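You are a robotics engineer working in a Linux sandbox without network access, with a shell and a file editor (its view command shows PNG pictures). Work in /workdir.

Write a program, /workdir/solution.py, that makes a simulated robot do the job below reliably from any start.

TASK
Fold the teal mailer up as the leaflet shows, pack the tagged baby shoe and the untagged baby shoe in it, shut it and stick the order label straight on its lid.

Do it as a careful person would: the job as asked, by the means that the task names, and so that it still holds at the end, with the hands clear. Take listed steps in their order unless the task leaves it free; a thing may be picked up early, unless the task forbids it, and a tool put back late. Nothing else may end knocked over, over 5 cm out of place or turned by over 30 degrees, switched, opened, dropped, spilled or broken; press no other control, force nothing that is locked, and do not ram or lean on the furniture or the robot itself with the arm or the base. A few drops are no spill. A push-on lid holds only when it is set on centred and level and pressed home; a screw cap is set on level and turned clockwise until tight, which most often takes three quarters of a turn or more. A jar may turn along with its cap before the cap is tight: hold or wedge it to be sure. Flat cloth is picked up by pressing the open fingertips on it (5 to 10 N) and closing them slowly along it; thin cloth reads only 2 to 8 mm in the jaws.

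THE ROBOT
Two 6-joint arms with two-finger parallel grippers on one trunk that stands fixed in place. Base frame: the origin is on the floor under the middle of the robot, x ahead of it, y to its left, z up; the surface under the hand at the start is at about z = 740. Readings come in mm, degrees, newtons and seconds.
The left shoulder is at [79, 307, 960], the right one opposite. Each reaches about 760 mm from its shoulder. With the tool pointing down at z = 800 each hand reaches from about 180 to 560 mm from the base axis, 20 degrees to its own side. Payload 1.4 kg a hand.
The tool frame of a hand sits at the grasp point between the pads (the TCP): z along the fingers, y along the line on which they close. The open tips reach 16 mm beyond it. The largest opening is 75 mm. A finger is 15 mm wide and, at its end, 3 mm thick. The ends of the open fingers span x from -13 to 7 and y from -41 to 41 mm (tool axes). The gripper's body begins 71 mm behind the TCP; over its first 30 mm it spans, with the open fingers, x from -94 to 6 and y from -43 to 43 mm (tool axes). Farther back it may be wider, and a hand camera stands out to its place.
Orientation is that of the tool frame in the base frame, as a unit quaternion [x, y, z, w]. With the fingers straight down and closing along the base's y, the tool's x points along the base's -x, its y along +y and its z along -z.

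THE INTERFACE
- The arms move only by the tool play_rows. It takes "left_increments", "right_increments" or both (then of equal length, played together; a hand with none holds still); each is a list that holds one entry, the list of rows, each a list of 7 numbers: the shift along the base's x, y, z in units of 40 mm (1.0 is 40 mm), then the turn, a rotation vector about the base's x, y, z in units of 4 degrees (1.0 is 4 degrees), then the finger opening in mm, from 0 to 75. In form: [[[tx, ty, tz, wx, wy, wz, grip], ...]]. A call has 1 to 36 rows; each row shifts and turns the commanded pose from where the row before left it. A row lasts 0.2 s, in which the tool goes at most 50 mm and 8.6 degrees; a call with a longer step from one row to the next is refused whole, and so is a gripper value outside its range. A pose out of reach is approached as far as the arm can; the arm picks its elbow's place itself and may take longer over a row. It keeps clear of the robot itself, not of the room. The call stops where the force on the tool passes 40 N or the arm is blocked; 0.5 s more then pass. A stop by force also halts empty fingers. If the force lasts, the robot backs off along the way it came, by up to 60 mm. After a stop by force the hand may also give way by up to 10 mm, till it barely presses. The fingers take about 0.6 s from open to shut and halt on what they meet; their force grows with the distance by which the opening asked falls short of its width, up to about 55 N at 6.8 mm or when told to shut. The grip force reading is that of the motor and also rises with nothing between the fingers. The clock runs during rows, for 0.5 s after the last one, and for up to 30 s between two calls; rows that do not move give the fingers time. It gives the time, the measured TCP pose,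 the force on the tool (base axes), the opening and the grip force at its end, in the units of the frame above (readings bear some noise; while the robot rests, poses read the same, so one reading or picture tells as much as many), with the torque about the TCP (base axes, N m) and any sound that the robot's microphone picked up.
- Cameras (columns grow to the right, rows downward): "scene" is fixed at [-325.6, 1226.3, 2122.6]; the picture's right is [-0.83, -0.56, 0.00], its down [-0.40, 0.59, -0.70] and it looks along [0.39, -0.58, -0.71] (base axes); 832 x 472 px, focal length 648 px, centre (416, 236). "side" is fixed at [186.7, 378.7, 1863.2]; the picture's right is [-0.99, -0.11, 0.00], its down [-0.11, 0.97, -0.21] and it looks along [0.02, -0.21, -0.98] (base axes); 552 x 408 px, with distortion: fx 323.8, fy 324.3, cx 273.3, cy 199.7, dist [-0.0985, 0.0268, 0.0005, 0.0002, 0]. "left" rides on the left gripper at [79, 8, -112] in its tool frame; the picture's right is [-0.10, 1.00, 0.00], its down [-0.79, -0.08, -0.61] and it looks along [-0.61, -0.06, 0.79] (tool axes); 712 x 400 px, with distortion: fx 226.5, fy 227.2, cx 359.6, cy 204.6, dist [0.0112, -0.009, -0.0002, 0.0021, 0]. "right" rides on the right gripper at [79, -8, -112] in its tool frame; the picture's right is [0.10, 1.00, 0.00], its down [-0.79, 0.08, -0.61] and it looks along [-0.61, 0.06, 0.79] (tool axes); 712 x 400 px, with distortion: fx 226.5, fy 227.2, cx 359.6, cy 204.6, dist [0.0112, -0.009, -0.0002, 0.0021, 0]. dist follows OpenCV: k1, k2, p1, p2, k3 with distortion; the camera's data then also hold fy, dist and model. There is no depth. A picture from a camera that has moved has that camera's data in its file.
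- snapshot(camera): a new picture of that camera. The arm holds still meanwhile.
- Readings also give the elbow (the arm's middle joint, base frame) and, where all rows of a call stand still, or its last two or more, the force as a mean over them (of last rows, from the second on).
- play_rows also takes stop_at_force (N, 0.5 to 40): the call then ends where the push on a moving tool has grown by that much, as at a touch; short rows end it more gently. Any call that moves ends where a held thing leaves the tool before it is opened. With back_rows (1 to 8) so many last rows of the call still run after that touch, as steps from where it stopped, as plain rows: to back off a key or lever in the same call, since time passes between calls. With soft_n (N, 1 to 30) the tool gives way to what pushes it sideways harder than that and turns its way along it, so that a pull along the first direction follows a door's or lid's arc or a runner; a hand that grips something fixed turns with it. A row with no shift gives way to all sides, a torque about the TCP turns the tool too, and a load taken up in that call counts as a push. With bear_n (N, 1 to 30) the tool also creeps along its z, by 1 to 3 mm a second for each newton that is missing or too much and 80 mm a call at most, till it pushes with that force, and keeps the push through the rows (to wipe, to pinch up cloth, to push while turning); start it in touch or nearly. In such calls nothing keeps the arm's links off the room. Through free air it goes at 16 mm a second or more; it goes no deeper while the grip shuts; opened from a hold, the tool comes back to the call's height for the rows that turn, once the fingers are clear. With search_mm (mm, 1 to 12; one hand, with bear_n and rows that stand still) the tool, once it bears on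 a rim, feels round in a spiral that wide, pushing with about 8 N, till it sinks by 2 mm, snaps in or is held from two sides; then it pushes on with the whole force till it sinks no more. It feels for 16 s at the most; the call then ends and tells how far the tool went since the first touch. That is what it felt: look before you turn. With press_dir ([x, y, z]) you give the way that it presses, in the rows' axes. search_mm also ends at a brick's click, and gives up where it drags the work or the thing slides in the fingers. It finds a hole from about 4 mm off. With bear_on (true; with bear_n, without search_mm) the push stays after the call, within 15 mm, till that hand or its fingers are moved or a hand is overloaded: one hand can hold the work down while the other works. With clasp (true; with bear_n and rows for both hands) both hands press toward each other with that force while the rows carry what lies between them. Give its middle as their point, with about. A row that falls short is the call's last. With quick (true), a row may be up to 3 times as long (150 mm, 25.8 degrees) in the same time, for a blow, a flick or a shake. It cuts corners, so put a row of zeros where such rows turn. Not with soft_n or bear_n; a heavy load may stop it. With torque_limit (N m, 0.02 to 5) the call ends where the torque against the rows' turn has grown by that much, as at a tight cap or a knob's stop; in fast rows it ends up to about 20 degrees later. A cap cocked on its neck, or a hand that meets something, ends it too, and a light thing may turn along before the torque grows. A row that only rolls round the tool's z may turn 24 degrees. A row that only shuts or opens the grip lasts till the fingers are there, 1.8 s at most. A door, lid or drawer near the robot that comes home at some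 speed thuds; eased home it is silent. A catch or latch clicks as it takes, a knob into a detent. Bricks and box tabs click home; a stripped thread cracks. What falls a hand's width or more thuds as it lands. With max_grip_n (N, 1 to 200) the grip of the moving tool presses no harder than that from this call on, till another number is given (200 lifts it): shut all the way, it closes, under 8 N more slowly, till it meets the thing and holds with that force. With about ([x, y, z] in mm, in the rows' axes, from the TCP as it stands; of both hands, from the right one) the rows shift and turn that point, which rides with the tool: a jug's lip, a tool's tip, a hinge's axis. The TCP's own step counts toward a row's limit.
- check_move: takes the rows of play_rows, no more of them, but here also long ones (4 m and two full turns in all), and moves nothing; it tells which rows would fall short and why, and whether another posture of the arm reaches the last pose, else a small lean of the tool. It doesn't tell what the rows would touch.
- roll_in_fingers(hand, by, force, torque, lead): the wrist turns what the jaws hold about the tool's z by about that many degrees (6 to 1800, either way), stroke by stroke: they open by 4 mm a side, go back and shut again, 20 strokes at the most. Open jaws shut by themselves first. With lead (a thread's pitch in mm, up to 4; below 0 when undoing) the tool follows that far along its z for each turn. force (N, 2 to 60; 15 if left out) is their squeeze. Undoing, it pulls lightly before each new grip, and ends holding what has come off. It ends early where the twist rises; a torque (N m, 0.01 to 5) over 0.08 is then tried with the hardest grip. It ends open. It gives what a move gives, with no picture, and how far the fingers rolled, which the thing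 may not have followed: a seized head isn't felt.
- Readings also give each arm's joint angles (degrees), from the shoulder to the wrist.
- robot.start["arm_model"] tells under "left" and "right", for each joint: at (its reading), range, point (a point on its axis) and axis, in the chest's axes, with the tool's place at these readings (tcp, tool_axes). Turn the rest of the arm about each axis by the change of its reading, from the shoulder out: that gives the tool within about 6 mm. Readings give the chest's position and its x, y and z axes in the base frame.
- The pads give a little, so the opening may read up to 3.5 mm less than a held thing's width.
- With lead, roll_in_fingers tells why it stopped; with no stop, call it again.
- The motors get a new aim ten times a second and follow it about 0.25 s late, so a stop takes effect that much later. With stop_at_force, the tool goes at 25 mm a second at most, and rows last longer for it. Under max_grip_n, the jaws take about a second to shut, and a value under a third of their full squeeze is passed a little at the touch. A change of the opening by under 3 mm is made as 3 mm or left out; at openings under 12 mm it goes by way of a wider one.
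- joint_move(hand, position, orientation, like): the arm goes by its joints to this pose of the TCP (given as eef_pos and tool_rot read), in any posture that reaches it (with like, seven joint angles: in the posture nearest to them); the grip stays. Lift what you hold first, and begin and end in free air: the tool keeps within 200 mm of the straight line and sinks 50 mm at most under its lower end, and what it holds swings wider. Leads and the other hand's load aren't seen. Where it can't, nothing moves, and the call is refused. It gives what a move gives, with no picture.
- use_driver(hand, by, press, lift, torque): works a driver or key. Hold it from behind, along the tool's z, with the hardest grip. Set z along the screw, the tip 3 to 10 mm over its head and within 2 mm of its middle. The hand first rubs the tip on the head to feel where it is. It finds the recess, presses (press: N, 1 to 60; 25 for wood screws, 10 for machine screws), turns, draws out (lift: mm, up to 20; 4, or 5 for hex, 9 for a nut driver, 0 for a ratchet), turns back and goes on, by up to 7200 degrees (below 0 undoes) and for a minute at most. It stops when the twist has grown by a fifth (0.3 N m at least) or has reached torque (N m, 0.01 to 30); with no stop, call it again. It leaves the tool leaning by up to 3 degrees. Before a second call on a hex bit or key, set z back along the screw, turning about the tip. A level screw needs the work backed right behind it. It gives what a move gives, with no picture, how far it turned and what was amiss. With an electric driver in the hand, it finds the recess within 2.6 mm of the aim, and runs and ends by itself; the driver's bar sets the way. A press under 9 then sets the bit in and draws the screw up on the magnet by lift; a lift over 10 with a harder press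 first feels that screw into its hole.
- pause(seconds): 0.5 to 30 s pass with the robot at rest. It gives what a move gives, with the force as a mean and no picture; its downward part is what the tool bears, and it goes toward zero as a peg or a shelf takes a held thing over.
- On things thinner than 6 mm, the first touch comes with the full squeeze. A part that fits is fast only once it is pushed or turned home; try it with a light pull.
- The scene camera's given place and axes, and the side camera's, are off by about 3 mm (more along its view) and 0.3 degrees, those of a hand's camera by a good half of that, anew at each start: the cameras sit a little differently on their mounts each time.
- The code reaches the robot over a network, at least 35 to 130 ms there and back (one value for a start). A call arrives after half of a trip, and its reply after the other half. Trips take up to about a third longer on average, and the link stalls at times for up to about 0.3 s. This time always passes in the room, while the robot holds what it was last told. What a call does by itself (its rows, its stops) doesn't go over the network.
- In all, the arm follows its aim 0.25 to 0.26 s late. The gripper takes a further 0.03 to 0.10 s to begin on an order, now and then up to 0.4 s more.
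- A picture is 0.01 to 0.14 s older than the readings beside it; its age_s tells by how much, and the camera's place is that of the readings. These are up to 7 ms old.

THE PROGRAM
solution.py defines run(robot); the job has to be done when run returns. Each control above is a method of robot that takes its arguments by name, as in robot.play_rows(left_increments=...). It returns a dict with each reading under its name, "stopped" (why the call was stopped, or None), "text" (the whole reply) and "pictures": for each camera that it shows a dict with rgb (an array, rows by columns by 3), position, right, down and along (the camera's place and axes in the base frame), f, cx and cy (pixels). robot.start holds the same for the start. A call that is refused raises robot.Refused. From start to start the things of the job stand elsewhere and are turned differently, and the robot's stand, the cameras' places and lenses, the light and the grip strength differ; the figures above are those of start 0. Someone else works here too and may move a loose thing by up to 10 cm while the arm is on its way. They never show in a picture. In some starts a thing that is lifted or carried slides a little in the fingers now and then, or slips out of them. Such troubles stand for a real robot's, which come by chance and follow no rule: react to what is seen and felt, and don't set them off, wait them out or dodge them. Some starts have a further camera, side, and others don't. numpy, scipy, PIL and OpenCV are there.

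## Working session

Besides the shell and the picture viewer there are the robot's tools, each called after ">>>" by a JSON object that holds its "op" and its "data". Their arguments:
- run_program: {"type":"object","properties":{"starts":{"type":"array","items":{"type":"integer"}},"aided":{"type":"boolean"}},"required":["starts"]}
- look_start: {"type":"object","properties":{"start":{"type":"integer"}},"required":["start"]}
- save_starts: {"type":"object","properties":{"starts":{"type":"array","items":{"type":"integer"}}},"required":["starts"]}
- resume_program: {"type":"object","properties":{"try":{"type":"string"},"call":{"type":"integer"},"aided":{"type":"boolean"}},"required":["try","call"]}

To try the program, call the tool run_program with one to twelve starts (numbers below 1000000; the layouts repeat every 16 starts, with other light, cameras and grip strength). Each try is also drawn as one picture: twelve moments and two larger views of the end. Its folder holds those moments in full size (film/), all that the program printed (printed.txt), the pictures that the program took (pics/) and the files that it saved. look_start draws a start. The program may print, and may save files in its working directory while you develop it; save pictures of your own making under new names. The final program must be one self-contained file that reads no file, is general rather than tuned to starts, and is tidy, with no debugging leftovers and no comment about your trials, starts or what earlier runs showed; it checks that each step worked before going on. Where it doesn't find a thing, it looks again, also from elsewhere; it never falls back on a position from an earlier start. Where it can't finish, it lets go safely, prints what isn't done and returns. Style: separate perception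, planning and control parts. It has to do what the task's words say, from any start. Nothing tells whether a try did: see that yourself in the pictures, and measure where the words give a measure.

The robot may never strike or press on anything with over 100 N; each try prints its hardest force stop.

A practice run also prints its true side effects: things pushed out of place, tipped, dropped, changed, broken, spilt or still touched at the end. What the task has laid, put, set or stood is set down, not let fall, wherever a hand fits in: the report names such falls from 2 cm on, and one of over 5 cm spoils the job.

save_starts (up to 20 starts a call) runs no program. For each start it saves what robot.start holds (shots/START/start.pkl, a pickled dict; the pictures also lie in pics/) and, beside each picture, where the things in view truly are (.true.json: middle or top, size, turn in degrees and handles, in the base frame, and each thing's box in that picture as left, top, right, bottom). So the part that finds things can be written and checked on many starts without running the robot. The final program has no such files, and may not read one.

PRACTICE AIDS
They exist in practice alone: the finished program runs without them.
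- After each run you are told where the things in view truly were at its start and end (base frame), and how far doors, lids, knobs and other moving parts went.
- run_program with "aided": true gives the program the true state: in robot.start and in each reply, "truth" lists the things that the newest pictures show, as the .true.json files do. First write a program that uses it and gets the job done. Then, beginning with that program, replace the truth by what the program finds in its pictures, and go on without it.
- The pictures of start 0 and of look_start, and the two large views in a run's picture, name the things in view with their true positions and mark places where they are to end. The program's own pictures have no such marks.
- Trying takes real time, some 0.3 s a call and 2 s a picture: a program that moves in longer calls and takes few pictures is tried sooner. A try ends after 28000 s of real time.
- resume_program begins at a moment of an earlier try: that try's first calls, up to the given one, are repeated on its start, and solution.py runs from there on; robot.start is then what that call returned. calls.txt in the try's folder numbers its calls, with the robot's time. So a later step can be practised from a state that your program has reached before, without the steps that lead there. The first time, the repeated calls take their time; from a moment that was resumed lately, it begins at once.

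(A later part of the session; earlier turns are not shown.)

```bash
cd /workdir && cat src/f_job.py
```

```text
# =============================================================================
# The job
# =============================================================================

def check(condition, trouble):
    if not condition:
        raise Failed(trouble)


class Job(Worker):
    """The steps. Each starts from what it sees and raises Failed unless it sees or feels that it worked."""

    TRIES = 5

    def __init__(self, robot):
        super().__init__(robot)
        self.sessions = []
        self.stances = {}
        self.stance = self.lid_side = self.lid = self.label_grip = None

    # ----- Getting to know the room and the arms -----

    def picture_from(self, hand, way):
        """A picture from a waypoint, or from as near to it as the hand gets."""
        with contextlib.suppress(Failed):
            self.travel(hand, way)
            self.rig.grip(hand, way.opening, rows=1)
        return self.rig.snapshot(hand)

    def look_round(self, what, find, pictures=None):
        """Looks from more and more places until the thing is found."""
        pictures = pictures or [self.rig.snapshot(camera) for camera in ("scene", *HANDS)]
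        found = find(pictures)
        for hand, way in viewpoints():
            if found is None:
                pictures.append(self.picture_from(hand, way))
                found = find(pictures)
        check(found is not None, f"{what} is not in sight")
        return found

    def find_mailer(self):
        pictures = [self.rig.develop(camera, self.rig.robot.start) for camera in ("scene", *HANDS)]
        for picture in pictures[1:]:
            calibrate_fingers(self.rig.models[picture.camera], [picture])
        self.mailer = Mailer(self.look_round("the mailer", find_blank, pictures))

    def calibrate(self, heights, count):
        """Learns the arms' errors from views of the blank; a first and a last view show whether it lay still."""
        first, second = HANDS
        self.rest(second)
        pictures = [self.rig.snapshot(second)]
        for hand in HANDS:
            self.rest(OTHER[hand])
            for way in calibration_ways(self.rig.models[hand], self.rig.develop(hand, self.rig.robot.start),
                                        self.mailer.frame, self.obstacles(), heights, count, self.rig[hand].aim):
                pictures.append(self.picture_from(hand, way))
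        pictures.append(self.rig.snapshot(first))
        views = [(picture, *view) for picture in pictures if (view := view_of_blank(picture, self.mailer.frame))]
        check(views, "the blank's outline is not to be seen")
        seen = views[-1][0].pose @ invert(views[-1][1])
        self.mailer = Mailer(planar(*seen[:2, 3], heading(seen)))
        check(all(sum(view[0].camera == hand for view in views) >= 3 for hand in HANDS), "too few views of the blank")
        models = copy.deepcopy(self.rig.models)
        frame, misfit = calibrate_arms(models, self.sessions + [(self.mailer.frame, views)])
        check(misfit < 4.0, "the views of the blank do not agree")
        self.sessions.append((frame, views))
        self.mailer = Mailer(frame)
        for hand, model in self.rig.models.items():
            own = [view[0] for view in views if view[0].camera == hand]
            model.adopt(models[hand].params)
            calibrate_fingers(model, own)
            self.rig.gains[hand] = np.median([picture.gain for picture in own], axis=0)

    def survey_room(self):
        pictures = [self.picture_from(hand, way) for hand in HANDS[::-1] for way in (outward_way(hand), rest_way(hand))]
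        pictures.append(self.rig.snapshot("scene"))
        earlier = [view[0] for view in self.sessions[-1][1]]
        for picture in earlier:
            picture.register(self.rig.models)
        outline, leaflet_foot = find_table(pictures + earlier)
        label = self.look_round("the label", lambda seen: find_feeder(seen, outline), pictures)
        self.room = Room(outline, leaflet_foot, label)
        self.find_loose_shoes(2, pictures)

    def find_loose_shoes(self, count, pictures=None):
        def find(seen):
            shoes = [shoe for shoe in find_shoes(seen, self.room.outline, 2) if not self.is_packed(shoe)]
            return shoes[:count] if len(shoes) >= count else None

        self.room.shoes = self.look_round("a shoe", find, pictures)

    def is_packed(self, shoe):
        inside = (np.abs(apply(invert(self.mailer.frame), shoe[:3, 3])[:2]) < (SIDE_X, WALL_Y)).all()
        return inside and self.mailer.folds["left inner"] > 60

    # ----- Bringing the mailer where the hands can work on it -----

    def choose_flat_stance(self):
        def effort(side):
            distance, angle = gap(self.mailer.frame, stances[side].frame)
            return stances[side].least + distance / 40 + angle / 8

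        stances = {side: Stance(first_folds(side) + [BackWall(side)], self.mailer, FACING_AWAY + 90 * SIDE[side],
                                self.room, self.rig.models) for side in HANDS}
        self.lid_side = min(HANDS, key=effort)
        self.stances["blank"] = stances[self.lid_side]

    def choose_box_stances(self):
        self.stances |= plan_stances(EARS + OUTER_WALLS + INNER_WALLS + [Packing(self.room.shoes)], self.mailer,
                                     FACING_AWAY, self.room, self.rig.models)

    def choose_closing_stance(self):
        options = []
        for cost, grip in plan_label_grips(self.room.label, self.room, self.rig.models):
            for lid in Lid(grip.helper), Lid(grip.hand):
                if not options or cost < min(option[0] for option in options) - 10:
                    stance = Stance([lid, grip], self.mailer, FACING_AWAY, self.room, self.rig.models)
                    options.append((cost + stance.least, grip, lid, stance))
        _, self.label_grip, self.lid, self.stances["lid"] = min(options, key=lambda option: option[0])

    def take_stance(self, name):
        """Moves the mailer, and any shoe in its way, until it lies about as well as planned for a move."""
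        stance = self.stances[name]
        tolerance = 40.0 if stance is self.stance else 10.0
        for moves in range(8):
            if stance.cost(self.mailer.frame) < stance.least + (6 + 5 * moves if moves else tolerance):
                self.stance = stance
                return self.clear_shoes(stance.room_needed())
            route = plan_route(self.mailer, stance.frame, self.room)
            self.clear_shoes(np.vstack([stance.room_needed(), room_on_route(self.mailer, route)]))
            (self.carry if self.mailer.folds["front"] > 55 else self.slide)(route)
        raise Failed("the mailer will not go where the hands can work on it")

    def clear_shoes(self, needed):
        for index, shoe in enumerate(self.room.shoes):
            if Blocks([shoe_box(shoe)]).clearance(needed) < 12:
                spots = plan_parking(shoe, self.room.shoe_boxes(without=shoe), needed, self.room, self.rig.models)
                grip = self.pick_shoe(index, spots)
                self.put_shoe(grip, spots[grip.hand])
                self.room.shoes.insert(index, spots[grip.hand])

    def slide(self, route):
        stroke = plan_stroke(route, self.room, self.rig.models)
        for hand in HANDS:
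            self.travel(hand, stroke.way(hand, 0).lifted(70))
        if self.look(*HANDS) > 25:
            return
        self.rig.move([(100, {hand: [stroke.way(hand, 0).lifted(20)] for hand in HANDS}),
                       (50, {hand: stroke.landing(hand) for hand in HANDS}),
                       (90, {hand: stroke.sliding(hand) for hand in HANDS})])
        self.mailer = self.mailer.moved_to(stroke.goal)
        self.look(*HANDS)

    def carry(self, route):
        """Draws the mailer along by its front wall."""
        hand, astride, frames = plan_carry(self.mailer, route, self.room, self.rig.models)
        self.rest(OTHER[hand])
        self.approach(hand, astride.lifted(65))
        self.work(hand, (80, astride))
        self.pinch(hand, "the front wall")
        self.go(hand, (100, *[astride.opened(0).on(frame) for frame in frames]))
        self.mailer = self.mailer.moved_to(frames[-1])
        self.rig.settle(hand, within=3, tries=1)
        self.rig.grip(hand, astride.opening)
        self.work(hand, (120, astride.lifted(90)))
        self.look(hand)

    def pinch(self, hand, what):
        check(0.6 < self.rig.grip(hand, 0, max_grip_n=200) < 5, f"{what} is not between the fingers")

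    # ----- Folding -----

    def lift_edge(self, flap, top):
        hand, overhangs = flap.hand, self.room.support(apply(self.mailer.frame, flap.edge)) < 3
        self.work(flap.holder.hand, (60, flap.holder.braced(3 * flap.inward)))
        landing = flap.landing(overhangs)
        self.work(hand, (120, landing[0].lifted(20)), (60, landing[0].lifted(4)), (30, *landing),
                  (20, *flap.catching(overhangs)))
        radius = np.clip(flap.polar(self.in_mailer(hand))[0], flap.length - 6, flap.length + 6)
        self.work(hand, (50, *flap.lifting(radius, top)))
        held = flap.polar(self.in_mailer(hand))[0] > radius - 7
        self.work(hand, (100, *flap.leaving(radius, top)))
        self.work(flap.holder.hand, (60, flap.holder.braced(0 * Z)))
        return held

    def fold_flap(self, number):
        flap = first_folds(self.lid_side)[number]
        hand, name = flap.hand, flap.name
        self.take_stance("blank")
        self.approach(hand, flap.hover, flap.holder, {name: (-3, 105)})
        for _ in range(3):
            if self.mailer.folds[name] < 16:
                self.expect({name: 29 if self.lift_edge(flap, 60) else 5})
                self.work(hand, (120, flap.hover))
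                self.look(hand, doubtful={name: (-3, 50)})
        start = min(self.mailer.folds[name], 80)
        check(start >= 16, "the edge slips off the finger")
        behind = flap.behind(start)[0]
        self.work(hand, (120, behind.lifted(40)), (70, behind), (45, *flap.sweeping(start)),
                  (100, *flap.returning()))
        self.expect({name: flap.rest})
        self.look(hand, doubtful={name: (-3, 105)})
        check(self.mailer.folds[name] > flap.rest - 14, "it has sprung back")

    def fold_back_wall(self):
        move = BackWall(self.lid_side)
        self.take_stance("blank")

        def astride():
            return move.way(self.mailer.folds["back"], self.mailer.folds["lid"], 0, 32)

        self.approach(move.hand, astride().lifted(70), move.holder, {"back": (0, 80), "lid": (-80, 0)})
        self.rig.settle(move.hand)
        self.work(move.hand, (80, astride()))
        self.pinch(move.hand, "the wing")
        self.work(move.hand, (60, *move.folding(self.mailer.folds["back"])), (80, *move.returning()))
        self.rig.grip(move.hand, 40)
        self.work(move.hand, (100, move.returning()[-1].opened(40).lifted(70)))
        self.expect(move.RESULT)
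        self.look(move.hand, doubtful={"back": (0, 90), "lid": (-90, 0)})
        check(self.mailer.folds["back"] > 52, "it has sprung back")

    def fold_ear(self, ear):
        hand = ear.hand
        self.take_stance(ear.name)

        def astride():
            return ear.astride(self.mailer.folds[ear.wall], self.mailer.folds[ear.name])

        self.approach(hand, astride()[0].lifted(60), ear.holder)
        opened, shut = astride()
        self.work(hand, (80, opened), (40, shut))
        self.pinch(hand, "the ear")
        self.work(hand, (100, *ear.twisting(self.mailer.folds[ear.name]), *ear.returning()))
        self.rig.grip(hand, 36, rows=2)
        self.work(hand, (120, ear.returning()[-1].opened(36).lifted(60)))
        self.expect({ear.name: 77})
        self.look(hand, doubtful={ear.name: (-15, 95)})
        check(self.mailer.folds[ear.name] > 62, "it has sprung back")

    def raise_outer_wall(self, wall):
        hand = wall.hand
        self.take_stance(wall.name)
        self.approach(hand, wall.hover, wall.holder)
        if self.mailer.folds[f"{hand} inner"] < 10:
            check(self.lift_edge(wall, 72), "the edge slips off the finger")
            self.expect({f"{hand} inner": 15})
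        self.work(hand, (100, *wall.reaching()), (50, *wall.gathering(), wall.pinch(25, 31)))
        self.pinch(hand, "the inner wall")
        self.work(hand, (65, *wall.raising()))
        self.rig.grip(hand, 30, rows=2)
        self.work(hand, (120, wall.raising()[-1].opened(30).lifted(60)))
        self.expect(wall.result)
        self.look(hand, doubtful={wall.name: (0, 60)})
        check(self.mailer.folds[wall.name] > 22, "it has sprung back")

    def hold_walls_upright(self, move):
        hand = move.hand
        self.travel(move.helper, move.on_ear(30).lifted(80).on(self.mailer.frame))
        self.approach(hand, move.pinch(90, 45))
        self.work(hand, (100, move.pinch(opening=45)))
        self.pinch(hand, "the front wall")
        self.work(hand, (40, move.pinch(), move.pinch(force=7)))
        self.expect({"front": 90})
        self.look(move.helper, doubtful={"back": (50, 90)})
        lean = 93 - self.mailer.folds["back"]
        self.work(move.helper, (120, move.on_ear(lean).lifted(15)))
        self.rig.settle(move.helper)
        self.work(move.helper, (30, *move.drawing(max(lean, 18))))
        self.work(move.helper, (40, *move.bearing(self.in_mailer(move.helper))))
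        self.expect({"back": 91})
        self.work(hand, (120, move.pinch(), *[move.pinch(opening=20)] * 2, move.pinch(110, 20)))

    def lock_side(self, wall):
        hand, clicks = wall.hand, self.rig.clicks
        self.take_stance(wall.name)
        if wall.uprights:
            self.hold_walls_upright(wall.uprights)
        self.approach(hand, wall.hover, wall.holder)
        self.work(hand, (150, *wall.reaching()), (50, *wall.raising(self.mailer.folds[f"{hand} top"])),
                  (40, *wall.rolling()))
        for squeeze, force in ((7, 18), (4, 26), (25, 26)):
            if self.rig.clicks < clicks + 2:
                self.work(hand, (30, *[wall.clamp()] * 4), max_grip_n=200)
                self.rig.grip(hand, 0, rows=2, max_grip_n=squeeze)
                self.work(hand, (30, wall.clamp(6), wall.clamp(force)))
        self.work(hand, (100, wall.astride(13, 6), *[wall.astride(13, 18)] * 2, wall.astride(85, 18)), max_grip_n=200)
        if self.rig.clicks < clicks + 2:
            self.expect({f"{hand} outer": 46, f"{hand} top": 42, f"{hand} inner": 48})
            raise Failed("the tabs did not click into their slots")
        self.expect(wall.result)

    # ----- Packing -----

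    def pick_shoe(self, index, spots):
        """Takes a shoe up; gives the grip."""
        for _ in range(4):
            shoe = self.room.shoes[index]
            obstacles = Blocks(STAND + self.room.fixtures() + self.room.shoe_boxes(without=shoe) + self.mailer.boxes())
            grip = plan_shoe_grip(shoe, spots, obstacles, self.rig.models)
            self.rest(OTHER[grip.hand])
            self.travel(grip.hand, grip.take(shoe).lifted(80))
            others = [other for other in self.room.shoes if other is not shoe]
            seen = find_shoe_near(self.rig.snapshot(grip.hand), shoe, others)
            if seen is None or self.is_packed(seen):
                self.find_loose_shoes(len(self.room.shoes))
                continue
            self.room.shoes[index] = seen
            if np.dot(gap(seen, shoe), (1, 1)) > 25:
                continue
            self.go(grip.hand, (100, grip.take(seen).lifted(45)), (70, grip.take(seen)))
            self.rig.grip(grip.hand, 0, rows=6, max_grip_n=18)
            self.go(grip.hand, (80, grip.take(seen).opened(0).lifted(35)))
            if self.holds_shoe(grip.hand):
                del self.room.shoes[index]
                return grip
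            self.rig.grip(grip.hand, grip.OPENING, max_grip_n=200)
        raise Failed("the shoe will not be picked up")

    def holds_shoe(self, hand):
        return 15 < self.rig[hand].width < 60

    def put_shoe(self, grip, spot, height=35.0):
        hand, put = grip.hand, grip.put(spot)
        self.travel(hand, put.lifted(height), grip.load())
        self.rig.settle(hand)
        if self.holds_shoe(hand):
            self.go(hand, (70, put.lifted(10)), (40, put))
        if not self.holds_shoe(hand):
            self.find_loose_shoes(len(self.room.shoes) + 1)
            raise Failed("the shoe has slipped out")
        opening = self.rig[hand].width + 8
        self.rig.grip(hand, opening, max_grip_n=200)
        self.go(hand, (90, put.opened(opening).lifted(height + 25)))

    def pack_shoe(self, y):
        self.take_stance("shoes")
        index = int(np.argmin([gap(shoe, self.mailer.frame)[0] for shoe in self.room.shoes]))
        grip = self.pick_shoe(index, box_spots(self.mailer.frame, y))
        self.travel(grip.hand, grip.put(box_spots(self.mailer.frame, y)[grip.hand]).lifted(80), grip.load())
        self.look(grip.hand)
        self.put_shoe(grip, box_spots(self.mailer.frame, y)[grip.hand], 80)
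        if not shoe_lies_at(self.rig.snapshot(grip.hand), self.mailer.frame @ shift(y=y)):
            self.find_loose_shoes(len(self.room.shoes) + 1)
            raise Failed("the shoe is not in the box")

    # ----- Shutting and labelling -----

    def shut_lid(self):
        lid = self.lid
        hand, helper = lid.hand, lid.helper
        self.take_stance("lid")
        self.approach(helper, lid.pinch(85, 30), doubtful={"lid": (-80, 60)})
        self.rig.settle(helper, within=2)
        self.work(helper, (60, lid.pinch(opening=30)))
        self.pinch(helper, "the front wall")
        self.work(helper, (40, lid.pinch(force=4)))
        ajar = max(75.0, 180 - self.mailer.folds["back"] - self.mailer.folds["lid"])
        self.approach(hand, lid.push(ajar, share=0, off=14, aside=100))
        self.work(hand, (100, lid.push(ajar, share=0, off=14)), (70, *lid.raising(ajar)))
        self.work(helper, (100, lid.pinch(), *[lid.pinch(opening=14)] * 2, *lid.unpinching()))
        self.work(hand, (50, *lid.lowering()))
        self.expect({"lid": 42})
        self.look(helper, doubtful={"lid": (20, 60)})
        self.work(helper, (100, lid.guide(46, 91, 36, off=25)))
        self.rig.move([(30, {who: [way.on(self.mailer.frame) for way in ways] for who, ways in lid.tucking().items()})])
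        self.work(hand, (30, *lid.closing()))
        self.expect(lid.RESULT)
        height = apply(self.in_mailer(hand), TIP)[2]
        self.work(hand, (30, lid.push(0, share=0), lid.push(0, share=0, off=15)), (100, lid.push(0, share=0, off=60)))
        self.look(*HANDS, doubtful={"lid": (-20, 93)})
        check(height < BOX_HEIGHT + 7 and self.mailer.folds["lid"] > 74, "the lid does not go down")

    def pick_label(self):
        grip = self.label_grip
        hand = grip.hand
        for _ in range(3):
            expected = self.room.label
            self.travel(hand, grip.hover().on(expected))
            self.rig.settle(hand, within=1)
            seen = find_label([self.rig.snapshot(hand)], expected)
            self.room.label = seen if seen is not None else self.look_round(
                "the label", lambda pictures: find_feeder(pictures, self.room.outline))
            if seen is not None and np.dot(gap(seen, expected), (1, 1)) < 20:
                break
        else:
            raise Failed("the label is not where it seemed to be")
        self.go(hand, (50, grip.pinch()), frame=self.room.label)
        self.rig.settle(hand, within=1)
        self.rig.grip(hand, 0, rows=4, max_grip_n=200)
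        self.go(hand, (50, *grip.peeling()), frame=self.room.label)
        check(self.label_in_hand() is not None, "the label is not between the fingers")

    def label_in_hand(self):
        """The label's frame in the tool's frame, or None."""
        tool = self.rig[self.label_grip.hand].tool
        seen = find_label([self.rig.snapshot(self.label_grip.hand)], tool @ self.label_grip.label_in_tool(), 12.0)
        return None if seen is None else invert(tool) @ seen

    def stick_label(self):
        grip = self.label_grip
        hand, steady, press = grip.hand, grip.steadying(), grip.press(0, 15, 12)
        self.approach(grip.helper, steady.hover)
        self.bear_down(steady)
        laying = [way.on(LABEL_PLACE) for way in grip.laying()]
        self.travel(hand, laying[0].lifted(25).on(self.mailer.frame), grip.load())
        self.rig.settle(hand, within=1)
        self.look(*HANDS)
        self.work(hand, (30, *laying))
        self.work(grip.helper, (50, steady.landing[0], steady.landing[0].lifted(8), press.landing[0].lifted(8),
                                *press.landing))
        frame = self.mailer.frame @ LABEL_PLACE
        self.go(hand, (40, *grip.unsticking()), (20, grip.withdrawing()[0]), (50, grip.withdrawing()[1]), frame=frame)

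    def smooth_label(self):
        """Dabs the label down all over, which also presses the lid home, and looks at both."""
        grip, hand = self.label_grip, self.label_grip.helper
        self.rest(grip.hand)
        self.approach(hand, grip.press(0, 0, 0).hover, doubtful={"lid": (60, 93)})
        for spot in ((0, 33), (-18, 5), (18, 5), (0, -10), (-17, -32), (17, -32)):
            dab = grip.press(*spot, 8)
            self.work(hand, (80, dab.landing[0].lifted(10 + 120 * cosd(min(90, self.mailer.folds["lid"])))),
                      (40, *dab.landing, dab.landing[0].lifted(10)))
        self.work(hand, (100, dab.hover.lifted(30)))
        self.expect(Lid.RESULT)
        self.look(hand, doubtful={"lid": (60, 93)})
        check(self.mailer.folds["lid"] > 85, "the lid has come up again")
        check(find_label([self.rig.snapshot(hand)], self.mailer.frame @ LABEL_PLACE) is not None,
              "the label is not on the lid")

    def withdraw(self):
        for hand in HANDS:
            self.rest(hand)

    STEPS = (
        ("find the mailer", find_mailer),
        ("calibrate the arms", calibrate, (150, 205), 5),
        ("survey the table", survey_room),
        ("choose a place for the blank", choose_flat_stance),
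        ("lay the blank ready", take_stance, "blank"),
        ("calibrate the arms again", calibrate, (70, 130), 6),
        ("fold the front wall", fold_flap, 0),
        ("fold the first lid wing", fold_flap, 1),
        ("fold the second lid wing", fold_flap, 2),
        ("fold the tuck flap", fold_flap, 3),
        ("fold the back wall", fold_back_wall),
        ("choose places for the box", choose_box_stances),
        ("turn the mailer", take_stance, EARS[0].name),
        ("fold the right front ear", fold_ear, EARS[0]),
        ("fold the right back ear", fold_ear, EARS[1]),
        ("fold the left front ear", fold_ear, EARS[2]),
        ("fold the left back ear", fold_ear, EARS[3]),
        ("raise the right outer wall", raise_outer_wall, OUTER_WALLS[0]),
        ("raise the left outer wall", raise_outer_wall, OUTER_WALLS[1]),
        ("lock the right side", lock_side, INNER_WALLS[0]),
        ("lock the left side", lock_side, INNER_WALLS[1]),
        ("pack the first shoe", pack_shoe, Packing.ROWS[0]),
        ("pack the second shoe", pack_shoe, Packing.ROWS[1]),
        ("choose a place for shutting", choose_closing_stance),
        ("set the box ready", take_stance, "lid"),
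        ("shut the lid", shut_lid),
        ("take the label", pick_label),
        ("stick the label on", stick_label),
        ("press the label and the lid down", smooth_label),
        ("withdraw the hands", withdraw))

    def persist(self, name, step, *arguments):
        """Tries a step several times, letting go in between; tells whether it was done."""
        for _ in range(self.TRIES):
            try:
                step(self, *arguments)
                return True
            except (Failed, self.rig.robot.Refused) as trouble:
                print(f"Trouble trying to {name}: {trouble}.")
                self.let_go()
        return False


def run(robot):
    job = Job(robot)
    for number, step in enumerate(Job.STEPS):
        if not job.persist(*step):
            print("Not done:", "; ".join(name for name, *_ in Job.STEPS[number:]) + ".")
            return
    print("The mailer is folded, packed, shut and labelled.")
```

```bash
cd /workdir && cat harness.py ed.py lg.sh build.py solution.py; grep -n "def edge" -A48 dev.py
```

```text
"""Dev harness around lib2: logging of truth against estimates, checkpoints, picture metadata."""
import sys,pickle,time,glob,traceback,copy
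sys.path.insert(0,'/workdir')
import lib2
from lib2 import *
np.set_printoptions(suppress=True,precision=1,linewidth=200)
TRUE={'front wall':'front','back wall':'back','lid':'lid','tuck flap':'tuck'}
SH={'front':'F','back':'B','lid':'lid','tuck':'T'}
for s_ in HANDS:
    for k,l,v in (('front ear','front ear','fe'),('back ear','back ear','be'),('outer wall','outer','o'),('wall top','top','t'),('inner wall','inner','i'),('lid wing','wing','w')):
        TRUE[f'{s_} {k}']=f'{s_} {l}';SH[f'{s_} {l}']=s_[0].upper()+v
class State:
    lines=[];pics=[];T={};fresh={};clock=0;job=None;t0=time.process_time();cpu={}
S=State
def say(*a):
    S.lines.append(' '.join(str(x) for x in a));open('log.txt','w').write('\n'.join(S.lines)+'\n')
lib2.print=lambda *a:(say('>>',*a),print(*a))
class Counted:
    def __init__(s,robot,n=0):
        s._r=robot;s.n=n;s.note(robot.start)
    def note(s,reply):
        S.clock=reply.get('clock',S.clock);S.reply=reply
        if reply.get('pictures'):
            for t in reply.get('truth',[]): S.T[t['name']]=t;S.fresh[t['name']]=s.n
        extra=[f'{k}: {v}' for k,v in reply.items() if not k.startswith(('left_','right_','chest','text','clock','truth','pictures','stopped','arm_model','taken')) and 'joints allow' not in k and 'stops so far' not in k]
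        if reply.get('stopped') or extra: say('  !',s.n,reply.get('stopped'),extra,reply.get('left_force'),reply.get('right_force'),where())
    def __getattr__(s,k):
        v=getattr(s._r,k)
        if k in('start','Refused'): return v
        def f(**kw):
            s.n+=1
            r=v(**kw);s.note(r);return r
        return f
def where():
    return '/'.join(f'{f.name}:{f.lineno}' for f in traceback.extract_stack() if f.filename.endswith('lib2.py') and f.name not in('persist','play','move','go','work'))
def true_folds(since):
    return {TRUE[n[12:]]:t['now'] for n,t in S.T.items() if 'now' in t and S.fresh[n]>since}
def true_frame():
    m=S.T.get('teal mailer')
    return None if m is None else planar(*m['centre'][:2],m['yaw'])
def fmt(F): return f'({F[0,3]:.0f},{F[1,3]:.0f},{heading(F):.0f})'
_develop=Rig.develop
def develop(s,camera,reply):
    p=_develop(s,camera,reply);n=getattr(s.robot,'n',0)
    if reply is not s.robot.start:
        m=S.job.mailer if S.job else None
        S.pics.append(dict(n=n,camera=camera,arms=p.arms,pose=p.pose,gain=p.gain,truth=reply.get('truth'),where=where(),step=S.step,
            data={k:v for k,v in reply['pictures'][camera].items() if k!='rgb'},mailer=m and (m.frame,dict(m.folds)),models=copy.deepcopy(s.models),hidden=None))
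    return p
Rig.develop=develop
_look=Worker.look
def look(s,*hands,doubtful=None):
    n=s.rig.robot.n;before=s.mailer;t=time.process_time();err=None
    try: return _look(s,*hands,doubtful=doubtful)
    except Failed as e: err=e;raise
    finally:
        for p in S.pics[-len(hands):]: p['doubtful']=doubtful;p['group']=n
        tf=true_folds(n);m=s.mailer;T=true_frame();txt=''
        if T is not None:
            off=getattr(s,'offset',np.eye(4));T=off@T;d=invert(T)@m.frame
            txt=f'err({d[0,3]:.0f},{d[1,3]:.0f},{heading(d):.0f}) tilt {S.T["teal mailer"].get("tilt")}'
        fs=' '.join(f'{SH[k]}={m.folds[k]:.0f}/{tf[k]:.0f}' if k in tf else f'{SH[k]}={m.folds[k]:.0f}' for k in SH if k in (doubtful or {}) or (k in tf and abs(tf[k]-m.folds[k])>5) or (T is None and abs(m.folds[k]-before.folds[k])>4))
        mv=gap(before.frame,m.frame)
        say(f'  look {n+1}',''.join(h[0] for h in hands),fmt(m.frame),f'mv {mv[0]:.0f}/{mv[1]:.0f}',txt,fs,f'[{S.fit}]',f'FAILED {err}' if err else '',f'{time.process_time()-t:.1f}s')
Worker.look=look
_explains=MailerTracker.explains
def explains(s,mailer,agreeing):
    S.fit=f'n{agreeing} ov{s.overlap(mailer):.2f}';return _explains(s,mailer,agreeing)
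MailerTracker.explains=explains
_cal=lib2.calibrate_arms
def cal(models,sessions):
    f,mis=_cal(models,sessions);say('  calib views',len(sessions[-1][1]),f'misfit {mis:.2f}',fmt(f),'true',fmt(true_frame()) if S.T else '',[models[h].params[3:6] for h in HANDS])
    if S.T: S.job.offset=f@invert(true_frame())
    return f,mis
lib2.calibrate_arms=cal
_pinch=Job.pinch
def pinch(s,hand,what):
    try: _pinch(s,hand,what)
    finally: say('  pinch',what,s.rig[hand].width)
Job.pinch=pinch
def checkpoint(job,number):
    d=dict(job.__dict__);rig=copy.copy(job.rig);rig.robot=None;d['rig']=rig
    for a in rig.arms.values(): a.reading={k:v for k,v in a.reading.items() if k!='pictures'}
    if number>Job.STEPS.index(next(s for s in Job.STEPS if s[0]=='fold the front wall')): d['sessions']=[]
    pickle.dump((d,job.rig.robot.n),open(f'ck_{number}.pkl','wb'))
def number_of(name): return name if isinstance(name,int) else next(i for i,s in enumerate(Job.STEPS) if name in s[0])
def restore(robot,run,step):
    d,n=pickle.load(open(glob.glob(f'/workdir/runs/{run}*')[0]+f'/ck_{number_of(step)}.pkl','rb'))
    job=Job.__new__(Job);job.__dict__.update(d);job.rig.robot=Counted(robot,n);return job
def drive(robot,resume=None,until=None,tries=None,after=None):
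    S.step='start';first=0
    if resume: job=restore(robot,*resume);first=number_of(resume[1])
    else: job=Job(Counted(robot))
    S.job=job
    if tries: Job.TRIES=tries
    try:
        for number,step in enumerate(Job.STEPS):
            if number<first: continue
            checkpoint(job,number)
            if until is not None and number>=number_of(until): break
            S.step=step[0];say(f'STEP {number} call {job.rig.robot.n} t={S.clock:.0f} cpu={time.process_time()-S.t0:.0f}',step[0])
            ok=job.persist(*step)
            if 'survey' in step[0] and ok:
                off=getattr(job,'offset',np.eye(4))
                say('  room: front',job.room.outline[:,0].min(),'leaflet',job.room.leaflet_foot,'label',fmt(job.room.label),'shoes',*map(fmt,job.room.shoes),'| true',*[fmt(off@planar(*t['centre'][:2],t['yaw'])) for n,t in S.T.items() if 'shoe' in n or 'label' in n])
            if 'choose' in step[0] and ok: say('  stances',*{f'{fmt(v.frame)}={v.least:.0f}':0 for v in job.stances.values()},job.lid_side,job.label_grip and (job.lid.hand,job.label_grip.skew,job.label_grip.camera_side))
            if not ok: say('GAVE UP');break
        if after: after(job)
    except BaseException:
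        say(traceback.format_exc())
    finally:
        say(f'END call {job.rig.robot.n} t={S.clock:.0f} cpu={time.process_time()-S.t0:.0f}')
        pickle.dump(S.pics,open('pics.pkl','wb'))
def sub(f,a,b):
    import glob
    p=glob.glob('/workdir/src/'+f+'*')[0];s=open(p).read();assert s.count(a)==1,(f,s.count(a),a);open(p,'w').write(s.replace(a,b))
def suball(f,a,b):
    import glob
    p=glob.glob('/workdir/src/'+f+'*')[0];s=open(p).read();assert s.count(a)>=1,(f,a);open(p,'w').write(s.replace(a,b))
def between(f,a,b,new):
    """replace from the start of a up to (not including) b"""
    import glob
    p=glob.glob('/workdir/src/'+f+'*')[0];s=open(p).read();assert s.count(a)==1,(f,s.count(a),a);i=s.index(a);j=s.index(b,i+1) if b else len(s);open(p,'w').write(s[:i]+new+s[j:])
#!/bin/bash
# logs of the newest run (all its starts); optional grep -v pattern
n=$(ls /workdir/runs | tail -1 | cut -d_ -f1)
for d in /workdir/runs/${n}_*; do echo "== $(basename $d)"; grep -v -E "${1:-^$}" $d/log.txt | cut -c1-260; done; date +%T
import glob,sys
open('/workdir/lib2.py','w').write(''.join(open(f).read() for f in sorted(glob.glob('/workdir/src/*.py'))))
import sys
sys.path.insert(0,'/workdir')
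import harness
def run(robot): harness.drive(robot,until='choose places for the box',tries=1)
```

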